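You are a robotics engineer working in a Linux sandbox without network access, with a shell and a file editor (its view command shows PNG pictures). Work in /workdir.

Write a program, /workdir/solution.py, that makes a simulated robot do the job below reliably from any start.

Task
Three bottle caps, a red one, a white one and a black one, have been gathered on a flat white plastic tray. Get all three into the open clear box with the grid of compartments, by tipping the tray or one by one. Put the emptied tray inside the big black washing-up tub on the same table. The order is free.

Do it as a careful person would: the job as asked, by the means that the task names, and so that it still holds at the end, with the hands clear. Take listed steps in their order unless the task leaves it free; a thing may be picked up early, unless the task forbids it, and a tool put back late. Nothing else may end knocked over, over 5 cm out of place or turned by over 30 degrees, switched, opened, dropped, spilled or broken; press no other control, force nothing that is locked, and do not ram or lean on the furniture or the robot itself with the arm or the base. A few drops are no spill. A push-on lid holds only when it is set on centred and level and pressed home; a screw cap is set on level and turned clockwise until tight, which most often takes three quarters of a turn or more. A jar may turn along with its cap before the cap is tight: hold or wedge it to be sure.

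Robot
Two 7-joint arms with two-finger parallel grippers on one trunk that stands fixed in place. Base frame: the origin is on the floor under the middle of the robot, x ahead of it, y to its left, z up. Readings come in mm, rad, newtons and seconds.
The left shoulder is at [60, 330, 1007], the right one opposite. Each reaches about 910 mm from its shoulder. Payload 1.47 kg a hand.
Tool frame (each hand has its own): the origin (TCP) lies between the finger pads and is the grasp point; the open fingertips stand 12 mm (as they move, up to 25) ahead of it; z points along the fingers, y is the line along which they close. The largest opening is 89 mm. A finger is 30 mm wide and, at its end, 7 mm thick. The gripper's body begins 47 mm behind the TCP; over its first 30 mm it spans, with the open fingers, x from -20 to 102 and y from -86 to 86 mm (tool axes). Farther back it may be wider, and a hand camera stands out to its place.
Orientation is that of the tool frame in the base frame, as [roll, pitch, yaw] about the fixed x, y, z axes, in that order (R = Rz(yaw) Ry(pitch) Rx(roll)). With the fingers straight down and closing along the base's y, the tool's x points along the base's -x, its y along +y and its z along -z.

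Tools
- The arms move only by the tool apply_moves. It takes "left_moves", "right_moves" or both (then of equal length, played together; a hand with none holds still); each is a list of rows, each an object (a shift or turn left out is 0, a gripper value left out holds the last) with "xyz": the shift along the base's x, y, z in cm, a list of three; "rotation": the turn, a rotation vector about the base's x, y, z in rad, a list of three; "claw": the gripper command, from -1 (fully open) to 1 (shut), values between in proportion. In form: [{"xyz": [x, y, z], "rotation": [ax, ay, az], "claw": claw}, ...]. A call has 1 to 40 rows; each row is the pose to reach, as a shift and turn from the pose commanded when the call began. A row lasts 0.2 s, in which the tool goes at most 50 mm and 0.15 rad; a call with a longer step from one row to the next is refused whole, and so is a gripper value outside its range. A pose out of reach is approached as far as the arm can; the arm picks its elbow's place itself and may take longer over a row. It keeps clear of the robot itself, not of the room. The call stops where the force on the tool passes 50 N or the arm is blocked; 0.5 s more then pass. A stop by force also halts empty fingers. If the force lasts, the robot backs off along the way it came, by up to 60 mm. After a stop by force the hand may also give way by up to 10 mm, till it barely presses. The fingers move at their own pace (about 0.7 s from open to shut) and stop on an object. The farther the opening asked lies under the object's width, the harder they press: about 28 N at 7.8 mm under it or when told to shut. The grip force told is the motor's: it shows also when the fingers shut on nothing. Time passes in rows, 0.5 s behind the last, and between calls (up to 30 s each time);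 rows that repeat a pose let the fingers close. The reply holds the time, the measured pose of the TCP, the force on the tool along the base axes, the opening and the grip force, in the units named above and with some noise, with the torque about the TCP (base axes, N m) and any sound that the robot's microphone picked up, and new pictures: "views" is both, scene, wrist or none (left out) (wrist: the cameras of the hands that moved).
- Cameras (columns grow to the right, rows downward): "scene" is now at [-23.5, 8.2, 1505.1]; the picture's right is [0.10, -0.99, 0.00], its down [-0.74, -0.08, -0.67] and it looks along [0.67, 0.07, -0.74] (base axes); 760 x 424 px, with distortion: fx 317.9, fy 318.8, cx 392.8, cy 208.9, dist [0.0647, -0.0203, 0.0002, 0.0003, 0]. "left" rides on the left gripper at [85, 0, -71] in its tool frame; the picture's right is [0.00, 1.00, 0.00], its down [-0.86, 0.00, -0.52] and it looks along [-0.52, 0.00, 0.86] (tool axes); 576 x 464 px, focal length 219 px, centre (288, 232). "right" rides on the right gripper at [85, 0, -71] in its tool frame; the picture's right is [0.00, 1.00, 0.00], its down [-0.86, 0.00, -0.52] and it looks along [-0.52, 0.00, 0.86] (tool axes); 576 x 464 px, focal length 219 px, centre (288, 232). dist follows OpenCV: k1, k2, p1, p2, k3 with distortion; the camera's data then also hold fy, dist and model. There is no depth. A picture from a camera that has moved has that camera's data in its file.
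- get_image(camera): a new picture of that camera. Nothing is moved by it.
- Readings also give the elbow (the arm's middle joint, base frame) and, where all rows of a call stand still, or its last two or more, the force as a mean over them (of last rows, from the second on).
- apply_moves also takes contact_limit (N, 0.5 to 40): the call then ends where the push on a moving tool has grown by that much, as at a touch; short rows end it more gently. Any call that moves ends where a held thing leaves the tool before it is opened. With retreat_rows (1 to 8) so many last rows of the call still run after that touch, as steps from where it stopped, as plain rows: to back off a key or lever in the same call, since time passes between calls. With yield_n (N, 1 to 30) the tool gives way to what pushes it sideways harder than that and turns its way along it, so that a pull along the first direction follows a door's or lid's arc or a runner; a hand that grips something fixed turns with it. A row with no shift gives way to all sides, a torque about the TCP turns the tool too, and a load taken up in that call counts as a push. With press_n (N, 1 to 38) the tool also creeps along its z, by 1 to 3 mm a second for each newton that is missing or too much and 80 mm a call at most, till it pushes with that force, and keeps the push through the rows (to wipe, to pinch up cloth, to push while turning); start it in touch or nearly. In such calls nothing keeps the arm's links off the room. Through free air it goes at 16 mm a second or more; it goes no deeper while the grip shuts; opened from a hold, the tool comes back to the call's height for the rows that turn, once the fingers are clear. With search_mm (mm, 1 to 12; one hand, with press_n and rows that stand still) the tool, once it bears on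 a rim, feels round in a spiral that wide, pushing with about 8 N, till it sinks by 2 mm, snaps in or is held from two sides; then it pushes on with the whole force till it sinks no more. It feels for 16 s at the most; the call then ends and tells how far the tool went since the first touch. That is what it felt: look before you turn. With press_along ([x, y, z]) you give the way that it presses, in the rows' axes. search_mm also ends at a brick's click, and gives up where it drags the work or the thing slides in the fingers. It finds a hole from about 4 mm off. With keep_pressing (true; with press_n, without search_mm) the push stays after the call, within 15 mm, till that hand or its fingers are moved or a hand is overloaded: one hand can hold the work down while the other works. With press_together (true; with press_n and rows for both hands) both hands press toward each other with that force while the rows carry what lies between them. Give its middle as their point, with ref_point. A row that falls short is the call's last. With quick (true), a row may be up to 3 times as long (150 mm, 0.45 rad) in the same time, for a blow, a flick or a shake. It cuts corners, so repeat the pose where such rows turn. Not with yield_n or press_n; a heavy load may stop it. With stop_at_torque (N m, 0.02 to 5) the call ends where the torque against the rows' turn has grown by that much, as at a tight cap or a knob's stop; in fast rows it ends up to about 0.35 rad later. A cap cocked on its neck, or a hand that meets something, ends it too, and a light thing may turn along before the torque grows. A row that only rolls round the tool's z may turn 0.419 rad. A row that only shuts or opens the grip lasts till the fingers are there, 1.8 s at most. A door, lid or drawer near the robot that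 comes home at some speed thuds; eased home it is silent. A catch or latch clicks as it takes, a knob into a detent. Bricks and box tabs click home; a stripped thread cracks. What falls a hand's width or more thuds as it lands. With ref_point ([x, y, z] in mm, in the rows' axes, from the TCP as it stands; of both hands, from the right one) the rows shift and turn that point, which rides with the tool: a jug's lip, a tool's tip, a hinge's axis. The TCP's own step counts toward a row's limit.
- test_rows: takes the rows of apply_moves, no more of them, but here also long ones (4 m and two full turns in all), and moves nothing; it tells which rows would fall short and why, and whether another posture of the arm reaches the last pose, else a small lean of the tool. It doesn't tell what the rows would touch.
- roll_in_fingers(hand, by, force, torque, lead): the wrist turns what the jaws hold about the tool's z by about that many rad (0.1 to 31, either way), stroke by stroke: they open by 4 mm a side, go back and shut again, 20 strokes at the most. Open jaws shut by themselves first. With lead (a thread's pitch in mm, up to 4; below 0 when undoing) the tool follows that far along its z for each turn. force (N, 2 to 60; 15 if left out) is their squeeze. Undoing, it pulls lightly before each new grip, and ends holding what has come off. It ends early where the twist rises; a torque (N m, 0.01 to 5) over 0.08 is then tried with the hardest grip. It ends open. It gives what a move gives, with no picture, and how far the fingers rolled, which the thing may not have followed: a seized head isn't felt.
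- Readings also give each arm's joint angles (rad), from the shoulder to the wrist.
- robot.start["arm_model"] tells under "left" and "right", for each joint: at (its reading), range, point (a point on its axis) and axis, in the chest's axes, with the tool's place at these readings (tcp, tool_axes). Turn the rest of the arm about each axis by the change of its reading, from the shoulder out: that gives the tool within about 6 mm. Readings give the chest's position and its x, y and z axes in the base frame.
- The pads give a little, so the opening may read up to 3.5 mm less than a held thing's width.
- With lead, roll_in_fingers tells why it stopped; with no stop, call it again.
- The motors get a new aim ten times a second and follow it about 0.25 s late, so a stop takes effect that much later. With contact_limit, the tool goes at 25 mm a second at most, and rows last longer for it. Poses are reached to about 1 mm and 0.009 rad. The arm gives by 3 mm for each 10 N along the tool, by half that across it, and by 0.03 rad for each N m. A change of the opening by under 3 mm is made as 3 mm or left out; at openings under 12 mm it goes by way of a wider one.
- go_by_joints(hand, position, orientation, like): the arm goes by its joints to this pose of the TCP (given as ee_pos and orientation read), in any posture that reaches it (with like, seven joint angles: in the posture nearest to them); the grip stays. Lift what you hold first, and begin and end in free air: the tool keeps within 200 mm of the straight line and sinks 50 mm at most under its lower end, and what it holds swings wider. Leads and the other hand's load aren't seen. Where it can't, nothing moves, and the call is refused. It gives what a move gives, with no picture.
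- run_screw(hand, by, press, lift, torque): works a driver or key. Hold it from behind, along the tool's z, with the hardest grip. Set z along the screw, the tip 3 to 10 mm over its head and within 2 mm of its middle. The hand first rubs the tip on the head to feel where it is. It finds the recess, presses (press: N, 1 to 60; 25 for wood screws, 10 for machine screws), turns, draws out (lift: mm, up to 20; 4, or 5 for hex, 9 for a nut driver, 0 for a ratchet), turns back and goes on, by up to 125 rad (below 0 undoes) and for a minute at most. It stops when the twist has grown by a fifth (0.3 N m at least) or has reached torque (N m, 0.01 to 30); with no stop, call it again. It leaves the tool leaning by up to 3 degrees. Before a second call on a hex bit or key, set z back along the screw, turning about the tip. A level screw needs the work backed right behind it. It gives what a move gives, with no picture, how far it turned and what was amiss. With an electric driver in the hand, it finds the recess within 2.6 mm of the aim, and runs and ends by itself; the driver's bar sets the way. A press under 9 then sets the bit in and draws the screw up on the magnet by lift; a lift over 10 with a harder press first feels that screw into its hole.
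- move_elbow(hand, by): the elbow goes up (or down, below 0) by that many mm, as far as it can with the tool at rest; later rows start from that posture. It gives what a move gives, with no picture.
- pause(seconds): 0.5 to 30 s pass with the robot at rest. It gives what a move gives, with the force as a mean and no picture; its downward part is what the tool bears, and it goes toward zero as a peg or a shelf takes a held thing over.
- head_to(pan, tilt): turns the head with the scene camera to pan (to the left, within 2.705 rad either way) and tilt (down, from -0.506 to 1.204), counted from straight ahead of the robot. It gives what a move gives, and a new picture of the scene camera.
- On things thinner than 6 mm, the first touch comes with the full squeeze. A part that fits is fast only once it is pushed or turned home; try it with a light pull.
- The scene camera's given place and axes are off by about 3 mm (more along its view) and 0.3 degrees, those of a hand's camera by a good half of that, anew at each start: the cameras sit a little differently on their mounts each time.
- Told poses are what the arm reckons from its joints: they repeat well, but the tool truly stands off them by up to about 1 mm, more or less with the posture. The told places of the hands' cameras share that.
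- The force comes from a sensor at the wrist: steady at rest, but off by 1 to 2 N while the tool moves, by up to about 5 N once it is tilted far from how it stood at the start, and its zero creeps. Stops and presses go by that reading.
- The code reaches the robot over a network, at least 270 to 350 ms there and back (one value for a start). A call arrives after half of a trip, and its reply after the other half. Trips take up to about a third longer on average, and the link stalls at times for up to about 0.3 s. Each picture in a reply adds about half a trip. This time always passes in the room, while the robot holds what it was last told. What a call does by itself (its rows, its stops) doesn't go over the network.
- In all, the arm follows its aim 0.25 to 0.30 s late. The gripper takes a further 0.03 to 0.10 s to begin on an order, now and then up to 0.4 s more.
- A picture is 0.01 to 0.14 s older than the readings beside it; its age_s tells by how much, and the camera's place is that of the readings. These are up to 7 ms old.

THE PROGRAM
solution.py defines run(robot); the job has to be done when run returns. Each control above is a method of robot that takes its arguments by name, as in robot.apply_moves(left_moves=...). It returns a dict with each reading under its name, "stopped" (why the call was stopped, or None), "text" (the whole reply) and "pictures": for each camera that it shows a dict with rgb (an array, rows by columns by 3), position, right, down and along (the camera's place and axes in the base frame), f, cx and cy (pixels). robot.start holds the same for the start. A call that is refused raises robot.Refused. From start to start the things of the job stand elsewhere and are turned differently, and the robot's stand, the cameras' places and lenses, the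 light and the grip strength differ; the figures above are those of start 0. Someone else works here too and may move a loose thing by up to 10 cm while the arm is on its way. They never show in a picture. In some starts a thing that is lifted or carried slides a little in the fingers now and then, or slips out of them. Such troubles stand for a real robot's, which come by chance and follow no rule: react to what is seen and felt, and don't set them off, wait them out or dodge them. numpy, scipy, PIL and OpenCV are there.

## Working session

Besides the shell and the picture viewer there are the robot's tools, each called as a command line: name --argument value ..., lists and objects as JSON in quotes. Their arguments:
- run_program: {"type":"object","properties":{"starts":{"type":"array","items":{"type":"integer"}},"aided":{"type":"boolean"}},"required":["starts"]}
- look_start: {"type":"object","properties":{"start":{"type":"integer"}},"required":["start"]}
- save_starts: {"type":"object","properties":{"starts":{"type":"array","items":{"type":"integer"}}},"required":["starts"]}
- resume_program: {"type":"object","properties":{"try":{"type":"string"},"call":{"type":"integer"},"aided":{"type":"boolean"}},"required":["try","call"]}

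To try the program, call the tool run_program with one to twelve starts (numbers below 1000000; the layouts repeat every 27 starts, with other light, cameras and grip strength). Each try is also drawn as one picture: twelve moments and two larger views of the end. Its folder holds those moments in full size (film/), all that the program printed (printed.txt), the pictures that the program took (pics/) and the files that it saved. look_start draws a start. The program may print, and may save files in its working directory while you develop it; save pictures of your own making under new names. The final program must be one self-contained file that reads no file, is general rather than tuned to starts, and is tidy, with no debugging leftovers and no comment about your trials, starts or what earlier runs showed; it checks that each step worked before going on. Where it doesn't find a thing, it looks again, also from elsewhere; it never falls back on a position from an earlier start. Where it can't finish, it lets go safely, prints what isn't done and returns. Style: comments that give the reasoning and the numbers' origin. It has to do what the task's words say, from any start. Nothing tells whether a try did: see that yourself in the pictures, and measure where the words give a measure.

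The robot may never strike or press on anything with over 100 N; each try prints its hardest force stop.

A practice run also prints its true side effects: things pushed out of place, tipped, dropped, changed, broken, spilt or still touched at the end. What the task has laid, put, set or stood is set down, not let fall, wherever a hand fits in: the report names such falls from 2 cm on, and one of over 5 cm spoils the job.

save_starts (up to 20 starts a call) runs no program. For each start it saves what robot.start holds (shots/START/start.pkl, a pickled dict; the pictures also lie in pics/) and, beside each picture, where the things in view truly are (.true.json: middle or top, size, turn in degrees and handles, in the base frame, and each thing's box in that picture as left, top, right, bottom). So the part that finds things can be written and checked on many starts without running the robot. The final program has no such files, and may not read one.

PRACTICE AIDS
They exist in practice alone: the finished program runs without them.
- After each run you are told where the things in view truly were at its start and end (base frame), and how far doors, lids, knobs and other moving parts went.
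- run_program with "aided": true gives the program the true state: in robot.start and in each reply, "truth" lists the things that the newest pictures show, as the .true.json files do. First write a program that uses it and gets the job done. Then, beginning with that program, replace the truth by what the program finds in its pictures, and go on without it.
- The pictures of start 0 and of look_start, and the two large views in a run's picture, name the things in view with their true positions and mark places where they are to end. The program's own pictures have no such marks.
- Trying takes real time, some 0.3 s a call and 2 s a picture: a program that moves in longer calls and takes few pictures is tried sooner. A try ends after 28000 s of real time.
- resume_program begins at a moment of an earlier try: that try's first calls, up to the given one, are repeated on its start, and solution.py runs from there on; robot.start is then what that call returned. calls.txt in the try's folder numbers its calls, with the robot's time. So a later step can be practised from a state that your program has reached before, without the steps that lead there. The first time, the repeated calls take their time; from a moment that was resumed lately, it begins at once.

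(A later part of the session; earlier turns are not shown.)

```bash
cd /workdir; cat src/20_vision.py
```

```text
# ----------------------------------------------------------------------------
# Seeing. There is no depth, but every thing has a known shape and stands on a
# known plane. So its outline is projected into the picture for many places,
# and the place wins at which the picture's edges run along that outline.
# ----------------------------------------------------------------------------
class View:
    """A picture with its camera. `hidden` are balls that block the sight, such as the fingers;
    `shift` corrects the camera's told place."""

    def __init__(self, picture, hidden=(), shift=0.0):
        self.picture = picture
        self.eye = np.array(picture["position"], float) + shift
        self.axes = np.c_[picture["right"], picture["down"], picture["along"]]
        # Logarithms turn exposure and shade into offsets; the 8 drowns the grain in the dark.
        red, green, blue = np.log(picture["rgb"].astype(np.float32) + 8).transpose(2, 0, 1)
        light = (red + green + blue) / 3
        self.layers = {"light": light, "dark": -light, "red": red - (green + blue) / 2,
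                       "green": green - (red + blue) / 2}
        self.white = np.percentile(light, 93)       # the hand's white body fills a tenth of its picture
        self.open = np.zeros(light.shape, np.float32)
        self.open[3:-3, 3:-3] = 1
        for ball in hidden:
            depth = (ball[:3] - self.eye) @ self.axes[:, 2]
            if depth > ball[3]:
                middle = tuple(int(v) for v in self.pixels(ball[:3]))
                cv2.circle(self.open, middle, int(picture["f"] * ball[3] / depth) + 3, 0, -1)
        self.slopes = {}

    def pixels(self, points):
        x, y, depth = np.moveaxis((points - self.eye) @ self.axes, -1, 0)
        x, y = x / np.maximum(depth, 1), y / np.maximum(depth, 1)
        k1, k2, p1, p2, k3 = self.picture.get("dist", np.zeros(5))
        r = np.minimum(x * x + y * y, 3)    # far outside the picture the lens model folds back
        gain = 1 + r * (k1 + r * (k2 + r * k3))
        x, y = (x * gain + 2 * p1 * x * y + p2 * (r + 2 * x * x),
                y * gain + 2 * p2 * x * y + p1 * (r + 2 * y * y))
        f = self.picture["f"]
        return np.clip(np.stack([self.picture["cx"] + f * x,
                                 self.picture["cy"] + self.picture.get("fy", f) * y], -1), -9999, 9999)

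    @staticmethod
    def read(image, pixels):
        flat = pixels.reshape(-1, 2).astype(np.float32)
        rows = np.resize(flat, (len(flat) // 512 + 1, 512, 2))      # remap takes no long rows
        values = cv2.remap(image, rows, None, cv2.INTER_LINEAR).reshape(-1, *image.shape[2:])
        return values[:len(flat)].reshape(pixels.shape[:-1] + image.shape[2:])

    def shows(self, points):
        return self.read(self.open, self.pixels(points)) > 0.9

    def level(self, layer, points):
        """A layer's value at points; nan where they are hidden."""
        return np.where(self.shows(points), self.read(self.layers[layer], self.pixels(points)), np.nan)

    def slope(self, layer, blur):
        """The layer's gradient, scaled so that a sharp step of 1 gives 1."""
        if (layer, blur) not in self.slopes:
            down, right = np.gradient(cv2.GaussianBlur(self.layers[layer], (0, 0), blur))
            self.slopes[layer, blur] = np.dstack([right, down]) * np.float32(2.5 * blur)
        return self.slopes[layer, blur]

    def blur_for(self, step, point):
        """The blur, in pixels, that lets a search in steps of `step` mm miss nothing."""
        size = 0.6 * step * self.picture["f"] / np.linalg.norm(point - self.eye)
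        return 2.0 ** np.round(np.log2(max(size, 1)))


def slab(half, corner, high, count, origin=(0, 0, 0), axes=np.eye(3), foot=None, without=None):
    """The upper and the lower rim of a slab with rounded corners, as rows of (point, way along
    the rim, normal of the face, normal of the side). `without` is a side to leave out."""
    top, normal = outline(np.array(half, float), corner, count)
    base = top if foot is None else top * [*(foot / half), 1]
    side = unit(normal * high - UP * np.sum((top - base) * normal, axis=1, keepdims=True))
    rims = np.concatenate([np.stack([points, np.cross(face, normal), face + 0 * normal, side], axis=1)
                           for points, face in ((top + UP * high, UP), (base, -UP))])
    if without is not None:
        rims = rims[rims[:, 3] @ without < 0.9]
    rims = rims @ axes.T
    rims[:, 0] += origin
    return rims


def sight_through(eye, points, middle, axes, half):
    """Where lines of sight enter and leave a block, as shares of the way from the eye to the
    points. A line that misses the block leaves before it enters."""
    eye, sight = (eye - middle) @ axes, (points - eye) @ axes + 1e-6
    near, far = (-half - eye) / sight, (half - eye) / sight
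    return np.minimum(near, far).max(axis=-1), np.maximum(near, far).min(axis=-1)


@dataclass(frozen=True)
class Shape:
    rims: np.ndarray
    layer: str              # it stands out from its surroundings in this layer
    period: float           # the turn after which it looks the same; 0 if it is round
    least: float            # the mean agreement that it takes to be believed
    parts: tuple = ()       # blocks just inside its parts; where these overlap, rims show no step

    @property
    def radius(self):
        return np.linalg.norm(self.rims[:, 0, :2], axis=1).max()

    def agreement(self, view, places, blur, faint=0.12, parts=()):
        """For places (n x 4), how well the picture's edges follow the outline: the sum over its
        points of -1 to 1, the number of points that show, and the number it has. Edges with
        a step under `faint` count for less; points before or behind `parts` do not count."""
        points, along, face, side = self.rims.transpose(1, 0, 2)
        axes = turn(places[:, 3:] * UP)
        eye = np.einsum("ni,nij->nj", view.eye - places[:, :3], axes)
        # A rim lies on the outline where just one of the two surfaces that meet in it shows.
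        sense = (np.sign(eye @ face.T - np.sum(face * points, axis=1))
                 - np.sign(eye @ side.T - np.sum(side * points, axis=1))) / 2
        which, k = np.nonzero(sense)
        for part in parts:
            misses = np.greater(*sight_through(eye[which], points[k], *part))
            which, k = which[misses], k[misses]
        at = places[which, :3] + np.einsum("nij,nj->ni", axes[which], points[k])
        pixels = view.pixels(at)
        way = unit(view.pixels(at + np.einsum("nij,nj->ni", axes[which], along[k])) - pixels)
        slope = view.read(view.slope(self.layer, blur), pixels)
        inward = sense[which, k] * (slope[:, 0] * way[:, 1] - slope[:, 1] * way[:, 0])
        fit = inward / np.sqrt(np.sum(slope ** 2, axis=1) + faint ** 2)
        shown = view.read(view.open, pixels)
        return [np.bincount(which, weights, len(places)) for weights in (fit * shown, shown, None)]

    def score(self, view, places, blur):
        """A point that shows and does not agree speaks against a place; a hidden one is silent."""
        batches = [self.agreement(view, places[k:k + 4000], blur) for k in range(0, len(places), 4000)]
        return np.concatenate([fit - 0.25 * shown for fit, shown, _ in batches])

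    def settle(self, view, place, step):
        """Climbs to the nearest best place, in ever smaller steps and with ever less blur."""
        swings = (0, -1 / self.radius, 1 / self.radius) if self.period else (0,)
        moves = np.array(list(product((0, -1, 1), (0, -1, 1), (0,), swings)))
        for _ in range(60):
            # Strong edges must not level off here, or the peak would be flat.
            fit, _, _ = self.agreement(view, place + step * moves, view.blur_for(step, place[:3]), 0.8)
            best = np.argmax(fit)
            place, step = place + step * moves[best], step if best else step / 2
            if step < 0.3:
                break
        return place

    def peaks(self, view, places, step):
        """The eight best of places that lie `step` apart, no two of them next to each other."""
        score = self.score(view, places, view.blur_for(step, places[:, :3].mean(axis=0)))
        for _ in range(8):
            if np.isfinite(score.max()):
                peak = places[np.argmax(score)]
                swing = np.abs(wrap(places[:, 3] - peak[3], self.period or 1)) * self.radius
                score[np.maximum(np.linalg.norm(places[:, :2] - peak[:2], axis=1), swing) < 2.5 * step] = -np.inf
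                yield self.settle(view, peak, step / 2)

    def best(self, view, places, share, accept=lambda place: True):
        """(score, place) of the best of these exact places. The place is None if none is to
        be believed; for that, at least `share` of its outline has to show."""
        best = 0.0, None
        for place in places:
            blur = view.blur_for(2.5, place[:3])
            (fit,), (shown,), (count,) = self.agreement(view, place[None], blur, parts=self.parts)
            score = (fit - 0.4 * shown) / count
            if DEBUG: print('   ', place.round(1), round(fit / max(shown, 1), 2), round(shown / count, 2), round(score, 3), accept(Place(*place)))  #DEV
            if shown > share * count and fit > self.least * shown and score > best[0] and accept(Place(*place)):
                best = score, Place(*place)
                LAST[:2] = fit / shown, shown / count  #DEV
        return best


DEBUG = False  #DEV
DEBUG2 = True  #DEV
LAST = [0, 0]  #DEV
INFO = []  #DEV
# Shapes are as large as they look, which for tray and caps is up to 2 mm off what the fingers feel.
TRAY = Shape(slab(TRAY_HALF + 1.7, TRAY_CORNER - 2.5, TRAY_THICK, 64), "light", np.pi, 0.6)
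LID_AXES = turn([np.pi / 2 - LID_LEAN, 0.0, 0.0])   # its y runs up the lid, its z toward the box
LID_AT = HINGE + LID_AXES @ [0, LID_LONG / 2, -LID_THICK]
LATCH_AT = HINGE + LID_AXES @ [0, LID_LONG + LATCH_HALF[1], 7]
LID_HALF = np.array([BOX_HALF[0], LID_LONG / 2])
# The box agrees by 0.78 or more; turned the wrong way, parts of it still give about 0.6.
BOX = Shape(
    np.concatenate([slab(BOX_HALF, BOX_CORNER, BOX_HIGH, 72, foot=BOX_HALF - [2, 1], without=[0, 1, 0]),
                    slab(LID_HALF, BOX_CORNER, LID_THICK, 48, LID_AT, LID_AXES, without=[0, -1, 0]),
                    slab(LATCH_HALF, 2, 2, 16, LATCH_AT, LID_AXES, without=[0, -1, 0])]),
    "light", 2 * np.pi, 0.66,
    parts=((UP * BOX_HIGH / 2, np.eye(3), np.r_[BOX_HALF - 5, BOX_HIGH / 2 - 2]),
           (LID_AT + LID_AXES[:, 2] * LID_THICK / 2, LID_AXES, np.r_[LID_HALF - 3, LID_THICK / 2 - 1]),
           (LATCH_AT + LID_AXES[:, 2], LID_AXES, np.r_[LATCH_HALF - 2, 0.5])))
# From near by, the partitions show as well. A compartment is a slab's upper rim turned inside out.
BOX_NEAR = replace(BOX, least=0.4, parts=(), rims=np.concatenate([BOX.rims] + [
    slab([CELL_HALF] * 2, 2, CELL_HIGH, 16, origin=[*cell, 0])[:16] * [[1], [-1], [1], [-1]]
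    for cell in CELLS]))
# The tub's glossy rim is as bright as the table, so it is the dark mouth inside it that shows.
TUB = Shape(np.concatenate([
    slab(TUB_MOUTH, TUB_CORNER, TUB_HIGH + 3, 80, foot=TUB_FOOT - [0, 4]),
    slab(TUB_MOUTH, TUB_CORNER, 0.1, 60, origin=UP * (TUB_HIGH + 3))]), "dark", np.pi, 0.5)


def standing(radius, high, layer, least=0.75, foot=None, lifted=0.0):
    return Shape(slab([radius] * 2, radius, high, 32, UP * lifted, foot=np.full(2, foot or radius)), layer, 0, least)


def on_side(radius, high, layer):
    return Shape(slab([radius] * 2, radius, high, 32, [0, high / 2, radius + 1], turn([np.pi / 2, 0, 0])),
                 layer, np.pi, 0.8)


# How a cap can look, the likeliest first, as (shape, height of its middle, tone): one that has
# fallen may lie any way up. The red one is wider at its mouth than at its top. Upside down
# on a light ground, the white one shows best by the dark disc of its mouth.
CAP_LOOKS = {
    "black": [(standing(15.5, 20, "dark"), 15, "black"), (on_side(15.5, 20, "dark"), 16, "black")],
    "red": [(standing(19.5, 20, "red", foot=20.5), 15, "red"), (standing(21, 20, "red", 0.68, foot=19), 20, "red"),
            (on_side(20, 20, "red"), 21, "red")],
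    "white": [(standing(22, 16, "light", 0.8), 12, "white"), (standing(20, 0.1, "dark", lifted=16), 16, "liner"),
              (on_side(22, 16, "light"), 23, "white")]}


def grid(xs, ys, z, yaws=(0.0,)):
    return np.stack(np.meshgrid(xs, ys, z, yaws, indexing="ij"), axis=-1).reshape(-1, 4)


def span(middle, reach, step):
    return middle + step * np.arange(-(reach // step), reach // step + 1)


def turned(shape, spots, step):
    """Each of the spots (n x 3) with every turn of the shape, its rim going by `step`."""
    yaws = np.arange(0, shape.period, step / shape.radius) if shape.period else [0.0]
    return np.vstack([np.c_[spots, np.full(len(spots), yaw)] for yaw in yaws])


def within(place, half, points, margin=0.0):
    return np.all(np.abs(place.to_local(points)[..., :2]) < half + margin, axis=-1)


def find_things(view, z, found):
    """Adds what a picture of the whole table shows of tray, box and tub to those found."""
    step = 12.0
    spots = grid(np.arange(380, 1000, step), np.arange(-750, 750, step), z)[:, :3]
    spots = spots[view.shows(spots)]
    smooth = view.read(cv2.medianBlur(view.layers["light"], 5), view.pixels(spots))
    table = np.median(smooth)       # most of that region is table top
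    found = dict(found)
    # Among all the clutter on the table, chance agrees with the tray by up to 0.75, the tub by 0.6.
    for name, shape, likely in (("tray", replace(TRAY, least=0.78), smooth > table + 0.3),
                                ("box", BOX, smooth > table + 0.15),
                                ("tub", replace(TUB, least=0.65), smooth < table - 0.5)):
        for other in found.values():
            likely &= np.linalg.norm(spots - other.origin, axis=1) > 150
        if name not in found and likely.any():
            _, place = shape.best(view, shape.peaks(view, turned(shape, spots[likely], 1.5 * step), step), 0.6)
            if place:
                found[name] = place
    return found


def peaks_near(shape, view, last):
    """The best places to which a thing can have been moved."""
    step = 12.0
    return shape.peaks(view, grid(span(last.x, MOVED, step), span(last.y, MOVED, step), last.z,
                                  span(last.yaw, 0.6, step / shape.radius)), step)


def find_again(shape, view, last, share=0.3):
    """A thing that is where it was last seen or has been moved from there; None if not seen."""
    unmoved = shape.settle(view, np.r_[last.origin, last.yaw], 4.0)
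    score, place = shape.best(view, [unmoved], share)
    # That it was moved has to be shown by a third of its outline, and by a clear lead.
    other_score, other = shape.best(view, peaks_near(shape, view, last), max(share, 0.33))
    return other if other_score > 1.1 * score else place


def range_error(view, tray):
    """A camera's place is told least well along its view. From above, that makes the tray look
    too large or too small, as if it lay higher or lower; the height that fits gives the error."""
    peak = next(peaks_near(TRAY, view, tray))
    places = np.array([TRAY.settle(view, peak + [0, 0, up, 0], 4.0) for up in span(0, 14, 1)])
    fit, _, _ = TRAY.agreement(view, places, 1.0, 0.8)
    return (tray.z - places[np.argmax(fit), 2]) / view.axes[2, 2]


def has_tone(tone, view, middles, across):
    """Whether the picture has a cap's tone round these points (n x 3). Upside down, the red and
    the white cap show a beige liner, so their colour is sought along spokes, out to the rim."""
    spokes = np.array([0.15, 0.3, 0.38, 0.44, 0.5, 0.85])[:, None, None] * outline(np.ones(2), 1.0, 8)[0]
    pixels = view.pixels(middles[:, None, None] + across * spokes)
    redness, light = (view.read(view.layers[layer], pixels) for layer in ("red", "light"))
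    reddest, lightest = (np.median(values[:, :-1].max(axis=1), axis=1) for values in (redness, light))
    inside, around = np.median(light[:, 0], axis=1), np.median(light[:, -1], axis=1)
    LAST[2:] = reddest[0], (inside - around)[0], (lightest - around)[0], inside[0] - view.white  #DEV
    # Red caps read 0.45 to 1.5 in redness, all else under 0.25. Against the picture's white,
    # a liner reads -0.5 to -0.9, and the black cap -1 or less even where its top is glossy.
    tests = {"black": (inside < view.white - 0.88) & (inside < around - 0.2),
             "liner": (inside > view.white - 1.05) & (inside < around - 0.12),
             "white": lightest > around + 0.35, "tray": inside > around - 0.25}
    return view.shows(middles) & (reddest > 0.4 if tone == "red" else (reddest < 0.35) & tests[tone])


def find_white_top(view, spots):
    """On the tray the white cap has no outline of one sign. But its top is an even disc, 41 mm
    across, and all round it the light changes one way or the other: at the bevel, in its shadow."""
    soft = cv2.GaussianBlur(view.layers["light"], (0, 0), 0.8)
    rings = np.array([12, 17, 21, 22.5, 24])[:, None, None] * outline(np.ones(2), 1.0, 24)[0]

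    def rimmed(tops):
        pixels = view.pixels(tops[:, None, None] + rings)
        light, shown = view.read(soft, pixels), view.read(view.open, pixels).min(axis=1) > 0.9
        count = np.maximum(shown.sum(axis=1), 16)       # a third of it may be hidden
        rough = np.sqrt(np.sum(shown * (light[:, 1] - light[:, 0]) ** 2, axis=1) / count)
        change = np.abs(light[:, 2:] - light[:, 1:2]).max(axis=1)
        return np.sum(shown * change ** 2 / (change ** 2 + (0.005 + 2 * rough[:, None]) ** 2), axis=1) / count

    across, top = CAPS["white"][0], UP * CAPS["white"][1]
    tops = spots[has_tone("tray", view, spots + top, across)] + top
    for keep, step in ((300, 1.5), (10, 0.5)):
        if not len(tops):
            return None
        tops = tops[np.argsort(-rimmed(tops))[:keep]]
        tops = (tops[:, None] + grid(span(0, step, step), span(0, step, step), 0)[:, :3]).reshape(-1, 3)
    score = rimmed(tops)
    LAST[:2] = score.max(), 9  #DEV
    # The cap scores 0.85 or more, corners of the tray and of the box up to 0.78.
    return Place(*(tops[np.argmax(score)] - top)) if score.max() > 0.81 else None


def find_cap(view, colour, spots):
    """A cap at one of the spots (n x 3, about 4 mm apart), or None."""
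    if colour == "white" and (cap := find_white_top(view, spots)):
        return cap
    across = CAPS[colour][0]
    for shape, middle, tone in CAP_LOOKS[colour]:
        def toned(place):
            return has_tone(tone, view, (place.origin + UP * middle)[None], across)[0]

        likely = spots[has_tone(tone, view, spots + UP * middle, across)]
        if len(likely):
            _, cap = shape.best(view, shape.peaks(view, turned(shape, likely, 8), 4.0), 0.45, toned)
            if cap:
                INFO.append((0, tone[0] + ("s" if shape.period else ""), LAST[0], toned(cap), *LAST[2:]))  #DEV
                return cap
    return None


def table_spots(view, tray, box, tub, edge):
    """Where a cap can stand within 330 mm of the camera's foot: on the tray or the free table,
    and not behind the box, its lid or the tub, whose parts could be taken for it."""
    spots = grid(span(view.eye[0], 330, 4), span(view.eye[1], 330, 4), edge.z)[:, :3]
    deep, on_tray = edge.to_local(spots)[:, 0], within(tray, TRAY_HALF, spots)
    spots[on_tray, 2] += TRAY_THICK
    spots = spots[(on_tray | (deep > 0)) & (deep < FREE_STRIP - 20)]
    for thing in [*lid_blocks(box), upright_block(box, BOX_HALF + 5, BOX_HIGH),
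                  upright_block(tub, TUB_HALF - 15, TUB_HIGH)]:
        enters, leaves = sight_through(view.eye, spots + UP * 15, *thing)
        spots = spots[np.maximum(enters, 0) > np.minimum(leaves, 1)]
    return spots


def cell_with_cap(view, colour, box, cells):
    """The one of these compartments in which the cap lies, or None. Screws lie 4 to 8 mm
    over the table there, and the cap's middle cannot come closer to a wall than its radius."""
    play = CELL_HALF - CAPS[colour][0] / 2 + 5
    spots = np.vstack([grid(span(u, play, 3), span(v, play, 3), 7.0)[:, :3] for u, v in CELLS[cells]])
    cap = find_cap(view, colour, box.to_base(spots))
    if cap is None:
        return None
    off = np.abs(CELLS[cells] - box.to_local(cap.origin)[:2]).max(axis=1)
    return cells[np.argmin(off)] if off.min() < play + 5 else None


def find_edge(view, tray):
    """The table's front edge in a picture from above, as a place whose x points into the table:
    the line across which the colour changes all along it. Bands 4 to 16 mm to either side are
    compared, so that the thin gaps between the planks do not count."""
    along = np.r_[-300:-125:8, 125:300:8]       # left and right of the tray, which may cover it

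    def change(places, depths):
        axes = turn(places[:, 3:] * UP)
        line = places[:, None, :3] + along[:, None] * axes[:, None, :, 1]
        inside, outside = (line[:, :, None] + side * np.array(depths)[:, None] * axes[:, None, None, :, 0]
                           for side in (1, -1))
        steps = [np.median(view.level(layer, outside), axis=2) - np.median(view.level(layer, inside), axis=2)
                 for layer in ("light", "green")]
        size = np.hypot(steps[0], 4 * steps[1])     # the ground is greener; hue steps are small
        size = size / np.hypot(size, 0.35)
        return np.nansum(size, axis=1), np.isfinite(size).sum(axis=1)

    places = grid(np.arange(tray.x - 300, tray.x, 4), tray.y, tray.z, np.radians(np.arange(-20, 21, 1.0)))
    total, shown = change(places, [4, 10, 16])
    best = np.argmax(total - 0.4 * shown)
    if shown[best] < 12 or total[best] < 0.5 * shown[best]:
        return None
    x, _, _, yaw = places[best]
    places = grid(span(x, 8, 0.5), tray.y, tray.z, span(yaw, 0.03, 0.004))
    return Place(*places[np.argmax(change(places, [1.5])[0])])


def tray_in_tub(view, tub):
    """In the tub's shade the tray is grey, but still well lighter than the black floor.
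    Three heights allow for the camera's error along its view."""
    def on_floor(place):
        return within(tub, TUB_FOOT - 45, place.origin)

    for up in (0, 5, -5):
        spots = tub.to_base(grid(span(0, 40, 8), span(0, 70, 8), TUB_FLOOR + up)[:, :3])
        if TRAY.best(view, TRAY.peaks(view, turned(TRAY, spots, 12), 8.0), 0.3, on_floor)[1]:
            return True
    return False
```

```bash
cd /workdir; cat src/30_arm.py
```

```text
# ----------------------------------------------------------------------------
# Moving
# ----------------------------------------------------------------------------
class Setback(Exception):
    """A step did not go as planned; the hand is made safe and the step is tried anew."""


@dataclass(frozen=True)
class Hold:
    """What a hand has taken, and how to put it back."""
    balls: np.ndarray       # the thing, in the tool's frame
    pose: tuple             # where it was taken
    opening: float          # of the fingers before that
    away: np.ndarray        # the shift that takes the open hand clear of it


class Arm:
    def __init__(self, robot, hand, readings):
        self.robot, self.hand, self.readings = robot, hand, readings
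        self.hold = None
        self.asked = OPEN           # the opening last asked for
        self.range_error = 0.0      # of its camera's told place, along the view

    def reading(self, name):
        return self.readings[f"{self.hand}_{name}"]

    @property
    def pose(self):
        return (np.array(self.reading("ee_pos"), float),
                Rotation.from_euler("xyz", self.reading("orientation")).as_matrix())

    @property
    def width(self):
        return float(self.reading("width"))

    @property
    def gripping(self):
        """Empty fingers shut fully, or they reach the opening asked and their force falls away.
        The force alone also dips while a thing slides. The thinnest thing to hold is 12 mm."""
        return self.width > 7 and (self.width > self.asked + 3 or self.reading("grasp_force") > 5)

    @property
    def load(self):
        return self.hold.balls if self.hold and self.gripping else np.empty((0, 4))

    def in_base(self, balls):
        p, R = self.pose
        return np.c_[p + balls[:, :3] @ R.T, balls[:, 3]]

    def bulk(self):
        """Hand, load, wrist and forearm as balls in the base frame."""
        p, R = self.pose
        links = posture(self.hand, p[None], R[None])[0][0]
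        return np.vstack([self.in_base(np.vstack([hand_balls(self.width), self.load])),
                          np.c_[links, np.full(len(links), LINK_RADIUS + 8)]])

    def rows(self, poses, widths=None):
        p0, R0 = self.pose
        rows = [{"xyz": ((p - p0) / 10).tolist(),
                 "rotation": Rotation.from_matrix(R @ R0.T).as_rotvec().tolist()} for p, R in poses]
        for row, width in zip(rows, widths or []):
            row["claw"] = float(np.clip(1 - 2 * width / OPEN, -1, 1))
        return {f"{self.hand}_moves": rows}

    def play(self, poses, widths=None, touch=None):
        """One row for each pose. Tells why the robot stopped early, or None."""
        limit = {"contact_limit": touch} if touch else {}
        self.asked = widths[-1] if widths else self.asked
        for k in range(0, len(poses), 40):
            rows = self.rows(poses[k:k + 40], widths[k:k + 40] if widths else None)
            self.readings.update(self.robot.apply_moves(**rows, **limit))
            if self.readings["stopped"]:
                return self.readings["stopped"]
        return None

    def line(self, goal, step):
        """Poses along the straight way to goal, `step` apart and closer at both ends."""
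        count = max(1, int(np.ceil(way_length(self.pose, goal) / step)))
        stride = np.r_[0.5, np.ones(count - 1), 0.5]
        return list(zip(*between(self.pose, goal, np.cumsum(stride) / count)))

    def move(self, goal, step=35.0, touch=None):
        """Straight to goal; anything met on the way is a setback."""
        stopped = self.play(self.line(goal, step), touch=touch)
        if stopped or way_length(self.pose, goal) > 10:
            raise Setback(f"the {self.hand} hand did not get there ({stopped or 'out of reach'})")

    def feel(self, goal, force, step=2.0):
        """Creeps toward goal and tells whether it met something. The stop acts 0.25 s late,
        so 2 mm a row keeps the overshoot under 3 mm, which is about 8 N."""
        return self.play(self.line(goal, step), touch=force) is not None

    def shifted(self, by):
        p, R = self.pose
        return p + by, R

    def fingers(self, width):
        self.play([self.pose] * 2, [width] * 2)

    def can_follow(self, poses):
        return "fall short" not in self.robot.test_rows(**self.rows(poses))["text"]

    def travel(self, goal, blocks, width=None, margin=22.0, step=35.0, wish=None):
        """To goal on a way that the model finds clear and the robot says it can follow; if
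        possible, by poses that pass the test `wish`. The fingers go to `width` before it if
        that makes the hand slimmer, else after it."""
        if width is not None and width < self.width - 3:
            self.fingers(width)
        balls = np.vstack([hand_balls(self.width), self.load])
        for seed, (allowed, less) in enumerate(product((wish, None), (0, 3, 6))):
            way = route(self.hand, self.pose, goal, balls, blocks, margin - less, allowed, seed)
            if way and self.can_follow(way):
                break
        else:
            raise Setback(f"no clear way for the {self.hand} hand")
        for pose in way:
            self.move(pose, step)
        if width is not None and width > self.width + 3:
            self.fingers(width)

    def back_off(self, by):
        """A short retreat, as far as the arm can make it."""
        self.play(self.line(self.shifted(by), 10))

    def park(self):
        """Into the parking pose from any posture, ending with the elbow up, which is what
        `posture` models. Tells whether the robot could do it."""
        p, R = parking(self.hand)
        if self.pose[0][2] < 1200:      # on its way it may sink by 50, and the lid is 1105 high
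            self.play(self.line(self.shifted(UP * (1200 - self.pose[0][2])), 35))
        try:
            self.readings.update(self.robot.go_by_joints(
                hand=self.hand, position=p.tolist(),
                orientation=Rotation.from_matrix(R).as_euler("xyz").tolist(),
                like=[-0.3, -0.55, -0.3, 1.75, -0.15, 1.9, 0.0]))
        except self.robot.Refused:
            return False
        return True

    def look(self):
        """The load's balls fit it closely; a wider margin also hides its corners."""
        picture = self.robot.get_image(camera=self.hand)["pictures"][self.hand]
        hidden = self.in_base(np.vstack([sight_balls(self.width), self.load * [1, 1, 1, 1.5]]))
        return View(picture, hidden, self.range_error * np.array(picture["along"]))


def parking(hand):
    """High beside the shoulder, short of the table and out of the head camera's view."""
    side = 1 if hand == "left" else -1
    return np.array([290.0, side * 490.0, 1230.0]), hand_down(side * 0.6)
```

```bash
cd /workdir; sed -n 1,420p src/40_job.py
```

```text
# ----------------------------------------------------------------------------
# The job
# ----------------------------------------------------------------------------
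HOVER = 58.0            # over a grasp: the fingertips are then well above any cap
TILTS = np.radians(np.arange(-20, 41, 4))   # of the hand that holds a cap
OVERHANG = 58.0         # of the tray: 37 under a slanted finger, the rest keeps it off the table
GRIP_AT = np.array([10.0, -15.0])   # the TCP from the middle of the tray's near side
BITE = 30.0             # how far the fingertips then reach in from that side
STEEP = np.radians(50)  # the tray goes into the tub so steeply that the hand stays over the rim


def tray_balls(half):
    """The tray's rim, in its own frame."""
    rim, _ = outline(half - 6, TRAY_CORNER - 6, 56)
    return np.c_[rim + UP * TRAY_THICK / 2, np.full(len(rim), 8.0)]


def facing(tray, direction):
    """The tray's place with x across the side that lies most nearly in `direction`,
    and its half sizes in these axes."""
    quarters = round(wrap(direction - tray.yaw) / (np.pi / 2))
    half = TRAY_HALF[::-1] if quarters % 2 else TRAY_HALF
    return replace(tray, yaw=wrap(tray.yaw + quarters * np.pi / 2)), half


def grip_point(half):
    """Where the TCP lies in the frame of the tray that it holds."""
    return np.array([GRIP_AT[0] - half[0], GRIP_AT[1], TRAY_THICK / 2])


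def hand_level(slant):
    """In the tray's axes: pads on its faces, fingers turned by `slant` from x toward -y.
    The camera is on their right, which is away from the table."""
    along = np.array([np.cos(slant), -np.sin(slant), 0.0])
    return np.c_[np.cross(-UP, along), -UP, along]


def tips_at(point, R, width):
    """The TCP's place that brings the middle between the fingertips to a point."""
    return point - R[..., 2] * tip_ahead(width)


def tip_drop(tilt):
    """How far a fingertip's corner lies under its middle; a finger is 30 wide."""
    return 15 * np.abs(np.sin(tilt))


def cap_foot_to_tips(tilt):
    """The fingertips take a cap 6 mm over its foot, or higher to keep their corners off it."""
    return np.maximum(6.0, 2.5 + tip_drop(tilt))


def held_cap(colour, tilt):
    """A ball for the cap, in the frame of the tool that holds it."""
    across, high = CAPS[colour]
    middle = hand_down(0, tilt)[2] * (high / 2 - cap_foot_to_tips(tilt)) + UP * tip_ahead(across)
    return np.array([[*middle, 0.4 * across]])


class Job:
    def __init__(self, robot):
        self.robot = robot
        self.readings = dict(robot.start)
        self.left = Arm(robot, "left", self.readings)
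        self.right = Arm(robot, "right", self.readings)
        self.tray = self.box = self.tub = self.edge = None
        self.edge_seen = False
        self.table_z, self.table_felt = TABLE_GUESS, False
        self.head_shift = np.zeros(3)   # the head camera's error, as the hand camera shows it
        self.caps = {}          # colour -> Place, of those seen outside the box
        self.cell_of = {}       # colour -> compartment, of those seen in the box
        self.doubted = {}       # name -> Place at which a thing failed to show
        self.tray_lifted = self.tray_done = False

    # ---------------------------------------------------------------- the room
    def room(self, table=True, box=True, tray=True):
        """What the arms must keep clear of."""
        blocks = lid_blocks(self.box) + [block(self.edge, [FREE_STRIP + 200, 0, 150], [200, 1500, 150]),
                                         upright_block(self.tub, TUB_HALF, TUB_HIGH)]
        if table:
            blocks.append(block(self.edge, [450, 0, -75], [450, 1500, 75]))
        if box:
            blocks.append(upright_block(self.box, BOX_HALF, BOX_HIGH))
        if tray:
            blocks.append(upright_block(self.tray, TRAY_HALF, TRAY_THICK))
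        return blocks

    def cap_blocks(self, but=None):
        """Two crossed squares under each cap make a star that is close to its circle."""
        return [upright_block(replace(place, yaw=yaw), [0.42 * CAPS[colour][0]] * 2, CAPS[colour][1])
                for colour, place in self.caps.items() if colour != but for yaw in (0, np.pi / 4)]

    def over_table(self, load, start):
        """A test for poses: the load's middle stays over the table, so that it cannot fall
        to the floor. It may be as near to the edge as it is at the start."""
        def deep(p, R):
            return self.edge.to_local(p + R @ load[:, :3].mean(axis=0))[..., 0]

        least = min(60.0, deep(*start) - 3)
        return lambda p, R: deep(p, R) > least

    def carry(self, arm, goal):
        """Slower than an empty hand; the wide tray gets more room, as it may shift in the fingers."""
        if arm is self.left:
            blocks, margin = self.room(tray=False) + [RIGHT_SHOULDER_BLOCK], 28
        else:
            blocks, margin = self.room() + self.cap_blocks(), 22
        if arm.gripping:
            arm.travel(goal, blocks, margin=margin, step=25, wish=self.over_table(arm.load, arm.pose))
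        if not arm.gripping:
            raise Setback(f"the {arm.hand} hand has lost its load")

    def let_go(self, arm):
        """Sets what a hand still holds down where it was taken, or else under the hand."""
        if arm.hold and arm.gripping:
            p, R = arm.hold.pose
            try:
                self.carry(arm, (p + UP * 25, R))
            except Setback as why:
                print(why)
            if arm.gripping:
                arm.feel(arm.shifted(UP * (p[2] - 15 - arm.pose[0][2])), force=3, step=3)
            arm.fingers(arm.hold.opening)
            arm.back_off(arm.hold.away)
        arm.hold = None

    def withdraw(self, arm):
        """To the parking pose: round the things if their places are known, else over them."""
        if way_length(arm.pose, parking(arm.hand)) < 20:
            return
        if self.edge:
            try:
                return arm.travel(parking(arm.hand), self.room() + self.cap_blocks())
            except Setback as why:
                print(why)
        arm.park()

    def set_table_height(self, z):
        rise, self.table_z = UP * (z - self.table_z), z
        self.tray, self.box, self.tub, self.edge = (
            place.shifted(rise) for place in (self.tray, self.box, self.tub, self.edge))
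        self.caps = {colour: place.shifted(rise) for colour, place in self.caps.items()}

    def feel_table(self, pose, gap):
        """Goes down past a pose at which the fingertips should be `gap` over what lies below,
        and corrects the table's height by where they touch. Tells the correction."""
        p, R = pose
        if not self.right.feel((p - UP * (gap + 9), R), force=3):
            return 0.0
        error = self.right.pose[0][2] - (p[2] - gap)
        if error > 8:
            raise Setback("something is under the fingers")
        self.set_table_height(self.table_z + error)
        self.table_felt = True
        return error

    # ---------------------------------------------------------------- looking
    def head_view(self, picture=None):
        picture = picture or self.robot.get_image(camera="scene")["pictures"]["scene"]
        return View(picture, np.vstack([self.left.bulk(), self.right.bulk()]), self.head_shift)

    def survey(self):
        """Finds tray, box and tub with the head camera, turning the head for what it misses.
        Then the hand camera, which is more exact, looks at the tray; the head's error there is
        much the same all over the table. Gives that view."""
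        found = {}
        for pan, tilt in ((0.0, 0.75), (-0.4, 0.75), (0.4, 0.75), (0.0, 0.5), (0.0, 1.0)):
            self.readings.update(self.robot.head_to(pan=pan, tilt=tilt))
            found = find_things(self.head_view(self.readings["pictures"]["scene"]), self.table_z, found)
            if len(found) == 3:
                break
        if (pan, tilt) != (0.0, 0.75):
            self.readings.update(self.robot.head_to(pan=0.0, tilt=0.75))
        if len(found) < 3:
            raise Setback("not found: " + ", ".join(sorted({"tray", "box", "tub"} - set(found))))
        self.tray, self.box, self.tub = found["tray"], found["box"], found["tub"]
        if not self.edge_seen:      # till it is seen from above: just short of the nearest thing
            self.edge = Place(min(self.tray.x - 130, self.tub.x - 170), 0.0, self.table_z)
        view = self.look_at_tray()
        error = self.tray.origin - found["tray"].origin
        if np.linalg.norm(error) < 22:      # else it was moved between the two looks
            self.head_shift += error
            self.box, self.tub = self.box.shifted(error), self.tub.shifted(error)
        return view

    def look_down_at(self, arm, point, distance, yaw=None):
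        """A view from about `distance` over a point, with the point in the part of the
        picture that the fingers leave free: 14 degrees above its middle."""
        toward = np.arctan2(*(point - SHOULDER[arm.hand])[1::-1])
        yaw = toward if yaw is None else yaw
        options = np.array([(yaw + swing, tilt, far) for swing in np.radians(np.arange(-90, 91, 15))
                            for tilt in np.radians([17, 25, 35, 45, 55]) for far in (0, 30, 60, 100)])
        R = np.array([hand_down(a, tilt) for a, tilt, _ in options])
        sight = R @ [-np.sin(np.radians(17)), 0, np.cos(np.radians(17))]
        p = point - sight * (distance + options[:, 2:]) - R @ CAMERA_AT
        blocks = self.room() + self.cap_blocks()
        gap = clearance(arm.hand, p, R, hand_balls(OPEN), blocks)
        cost = 0.3 * np.abs(options[:, 0] - yaw) + options[:, 1] + options[:, 2] / 250
        cost[gap < 28] = np.inf
        best = np.argmin(cost)
        if np.isinf(cost[best]):
            raise Setback("no place to look from")
        arm.travel((p[best], R[best]), blocks, OPEN)
        return arm.look()

    def look_at_tray(self):
        """The tray and the table's edge, from straight above."""
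        for _ in range(3):
            last = self.tray
            view = self.look_down_at(self.right, last.origin - [25, 0, 0], 270, self.edge.yaw)
            error = 0.0 if self.edge_seen else range_error(view, last)      # at the first look
            view.eye += error * view.axes[:, 2]
            tray = find_again(TRAY, view, last)
            if tray is None:
                break
            self.tray = tray
            self.right.range_error += error
            if tray.apart(last) < 30:
                if not self.edge_seen and (edge := find_edge(view, tray)):
                    self.edge, self.edge_seen = edge, True
                return view
        raise Setback("the tray is not where it was")

    def check_tray(self, may_be_hidden=False):
        """That it has stayed put, by the head camera, which is good to about 10 mm."""
        seen = find_again(TRAY, self.head_view(), self.tray)
        if DEBUG2: print('check', seen and round(seen.apart(self.tray), 1), np.round(LAST[:2], 2))  #DEV
        if not (seen.apart(self.tray) < 13 if seen else may_be_hidden):
            self.doubt("the tray", self.tray)

    def doubt(self, name, place):
        """A setback for a thing that fails to show at its place. But if it has been found there
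        again after such a setback, it has not been moved: it only shows badly."""
        if name not in self.doubted or place.apart(self.doubted[name]) > 8:
            self.doubted[name] = place
            raise Setback(f"{name} is not where it was")

    def cap_in(self, view, colour, near=None):
        """A cap that a view shows outside the box: anywhere, or within 12 mm of a place."""
        spots = table_spots(view, self.tray, self.box, self.tub, self.edge)
        if near is None:
            return find_cap(view, colour, spots)
        cap = find_cap(view, colour, spots[np.linalg.norm((spots - near.origin)[:, :2], axis=1) < 12])
        return cap if cap and cap.apart(near) < 12 else None

    def caps_to_do(self):
        return [colour for colour in CAPS if colour not in self.cell_of]

    def note_caps(self, view):
        """Updates the caps that a view shows outside the box, and tells which these are."""
        seen = {colour: place for colour in self.caps_to_do() if (place := self.cap_in(view, colour))}
        self.caps.update(seen)
        return seen

    def free_cells(self):
        return [k for k in range(len(CELLS)) if k not in self.cell_of.values()]

    def search_cap(self, colour, lost_at):
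        """Looks where the cap was lost, in the box, on the tray and then along the table.
        Tray and box are located anew in each view, as they may be what was moved. Screws can
        pass for a cap, so the search goes on till two views show it in the same compartment."""
        spots = [np.r_[lost_at[:2], self.table_z], self.box.origin, self.tray.origin]
        sweep = [self.edge.to_base([deep, along, 0]) for deep in (90, 270)
                 for along in self.edge.to_local(self.tray.origin)[1] + np.array([-220, 0, 220, 400])]
        cells = []
        for spot in spots + sorted(sweep, key=lambda other: np.linalg.norm(other - spots[0])):
            try:
                view = self.look_down_at(self.right, spot, 240)
            except Setback:
                continue
            self.box = find_again(BOX_NEAR, view, self.box, 0.5) or self.box
            self.tray = find_again(TRAY, view, self.tray, 0.5) or self.tray
            if colour in self.note_caps(view):
                return
            if (cell := cell_with_cap(view, colour, self.box, list(range(len(CELLS))))) is not None:
                cells.append(cell)
                if cells.count(cell) == 2:
                    break
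        if cells:
            self.cell_of[colour] = cells[-1]

    # ---------------------------------------------------------------- the caps
    def releases(self, colour, tilts):
        """Ways to set a cap into a free compartment, the best first: (cell, tilt, TCP pose in
        the box's frame). Upright and deep is best; where the box is far or its lid is in the
        way, the hand tilts, lets go a little higher, or keeps to the side away from the lid."""
        across, _ = CAPS[colour]
        width = across + 4
        spare = 0.45 * (CELL_HALF - across / 2)
        options = np.array([(cell, yaw, tilt, higher, aside)
                            for cell in self.free_cells() for yaw in np.radians(np.arange(0, 360, 15))
                            for tilt in tilts
                            for higher, aside in ((0, 0), (9, 0), (18, 0), (9, spare), (22, spare))])
        cell, yaw, tilt, higher, aside = options.T
        local = np.array([hand_down(a, t) for a, t in zip(yaw, tilt)])
        # The fingers are 7 mm thick at their ends and thicken by 1 mm in 5, so 10 mm of them fit
        # in at most. Opened, they must not wedge between two walls: they would lift the box.
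        skew = np.abs(wrap(yaw, np.pi / 2))
        slack = 2 * CELL_HALF - 2 - (width + 14) * np.cos(skew) - 30 * np.sin(skew)
        higher = np.maximum(higher, 10 - np.clip(2.5 * slack, 1, 10))
        deepest = BOX_HIGH - 10 * np.cos(tilt) + tip_drop(tilt)
        at = tips_at(np.c_[CELLS[cell.astype(int)] - np.outer(aside, [0, 1]), deepest + higher], local, width)
        p, R = self.box.to_base(at), self.box.axes @ local
        others = self.room(box=False, tray=False)
        gap = np.minimum.reduce([
            clearance("right", p, R, hand_balls(width), others),
            clearance("right", p + UP * 42, R, hand_balls(width), others),
            clearance("right", p, R, body_balls(width), self.room(tray=False)) + 6])
        cost = (np.degrees(np.abs(tilt)) + 1.2 * higher + 1.5 * aside + 3 * np.maximum(0, 24 - gap)
                + 5 * np.abs(np.sin(2 * yaw)) + 2 * roll_of("right", p, R))
        for k in np.argsort(cost):
            if gap[k] > 10:
                yield int(cell[k]), tilt[k], (at[k], local[k])

    def grasp(self, colour, tilt):
        """The best way to take a cap with the hand so tilted: (TCP pose, opening), or None.
        The fingers open less where the cap has neighbours, and come closer to them at a pinch."""
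        cap, across = self.caps[colour], CAPS[colour][0]
        R = np.array([hand_down(yaw, tilt) for yaw in np.radians(np.arange(0, 360, 7.5))])
        p = tips_at(cap.origin + UP * cap_foot_to_tips(tilt), R, across)
        things = self.room(table=False, tray=False)
        for spare, least in ((22, 12), (14, 12), (8, 12), (12, 3)):
            width = across + spare
            gap = np.minimum.reduce([
                clearance("right", p, R, hand_balls(width), things),
                clearance("right", p + UP * HOVER, R, hand_balls(width), things),
                clearance("right", p, R, body_balls(width), self.room()) + 4,
                clearance("right", p, R, hand_balls(width), self.cap_blocks(but=colour)) + 9])
            best = np.argmax(np.minimum(gap, 22) - 3 * roll_of("right", p, R))
            if gap[best] > least:
                return (p[best], R[best]), width
        return None

    def over_box(self, at, local):
        """Over a release pose, with the cap 25 mm clear of the box's rim."""
        return self.box.to_base([*at[:2], max(at[2] + 15, BOX_HIGH + 56)]), self.box.axes @ local

    def reachable_release(self, colour, tilt, start):
        """The best release with this tilt to which a way leads from a pose, or None."""
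        load = held_cap(colour, tilt)
        balls = np.vstack([hand_balls(CAPS[colour][0]), load])
        blocks = self.room() + self.cap_blocks(but=colour)
        tried = set()
        for cell, _, (at, local) in self.releases(colour, [tilt]):
            if cell not in tried:
                tried.add(cell)
                if route("right", start, self.over_box(at, local), balls, blocks, 22, self.over_table(load, start)):
                    return cell, at, local
        return None

    def plan_cap(self, colour):
        """A tilt that serves the grasp, the way and the release, so that the cap arrives level;
        and that grasp."""
        for tilt in dict.fromkeys(tilt for _, tilt, _ in self.releases(colour, TILTS)):
            if grasp := self.grasp(colour, tilt):
                (p, R), width = grasp
                if self.reachable_release(colour, tilt, (p + UP * HOVER, R)):
                    return tilt, (p, R), width
        raise Setback(f"no way to bring the {colour} cap into the box")

    def take_cap(self, colour):
        """Tells the hand's tilt."""
        arm, across, planned = self.right, CAPS[colour][0], self.caps[colour]
        tilt, (p, R), width = self.plan_cap(colour)
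        arm.travel((p + UP * HOVER, R), self.room() + self.cap_blocks(), width)
        seen = self.cap_in(arm.look(), colour, planned)
        if not seen:
            self.doubt(f"the {colour} cap", planned)
            seen = planned
        p = p + seen.origin - planned.origin
        self.caps[colour] = seen
        arm.move((p + UP * 30, R), step=15)
        if self.table_felt:
            arm.move((p, R), step=5, touch=4)
        else:
            gap = cap_foot_to_tips(tilt) - tip_drop(tilt) + (tip_ahead(across) - tip_ahead(width)) * np.cos(tilt)
            p = p + UP * self.feel_table((p, R), gap)
            arm.move((p, R), step=5)
        view = arm.look()
        if not self.cap_in(view, colour, seen) and self.cap_in(view, colour):
            self.doubt(f"the {colour} cap", planned)
        arm.fingers(across - 6)     # a firm hold, short of the full squeeze
        if not arm.gripping:        # on its side it is narrower
            arm.fingers(0)
        if not arm.gripping:
            arm.fingers(width)
            raise Setback(f"missed the {colour} cap")
        del self.caps[colour]
        arm.hold = Hold(held_cap(colour, tilt), (p, R), width, UP * HOVER)
        arm.move((p + UP * HOVER, R), step=15)
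        return tilt

    def box_has_stayed(self):
        """Locates the box from over a compartment. So near, only a part of it shows; that will
        do to confirm its place, but a new place is taken from higher up."""
        def same(box):
            return box and box.apart(last) < 14 and abs(wrap(box.yaw - last.yaw)) < 0.1

        last = self.box
        box = find_again(BOX_NEAR, self.right.look(), last, 0.12)
        if not same(box):
            self.right.back_off(UP * 140)
            box = find_again(BOX_NEAR, self.right.look(), last) or find_again(BOX, self.head_view(), last)
        if box is None:
            raise Setback("the box is not where it was")
        self.box = box
        return same(box)

    def put_cap(self, colour, tilt):
        arm = self.right
        for _ in range(4):      # the box, too, may be moved meanwhile
            plan = self.reachable_release(colour, tilt, arm.pose)
            if plan is None:
                raise Setback("no compartment is in reach")
            cell, at, local = plan
            self.carry(arm, self.over_box(at, local))
            if self.box_has_stayed():
                break
```

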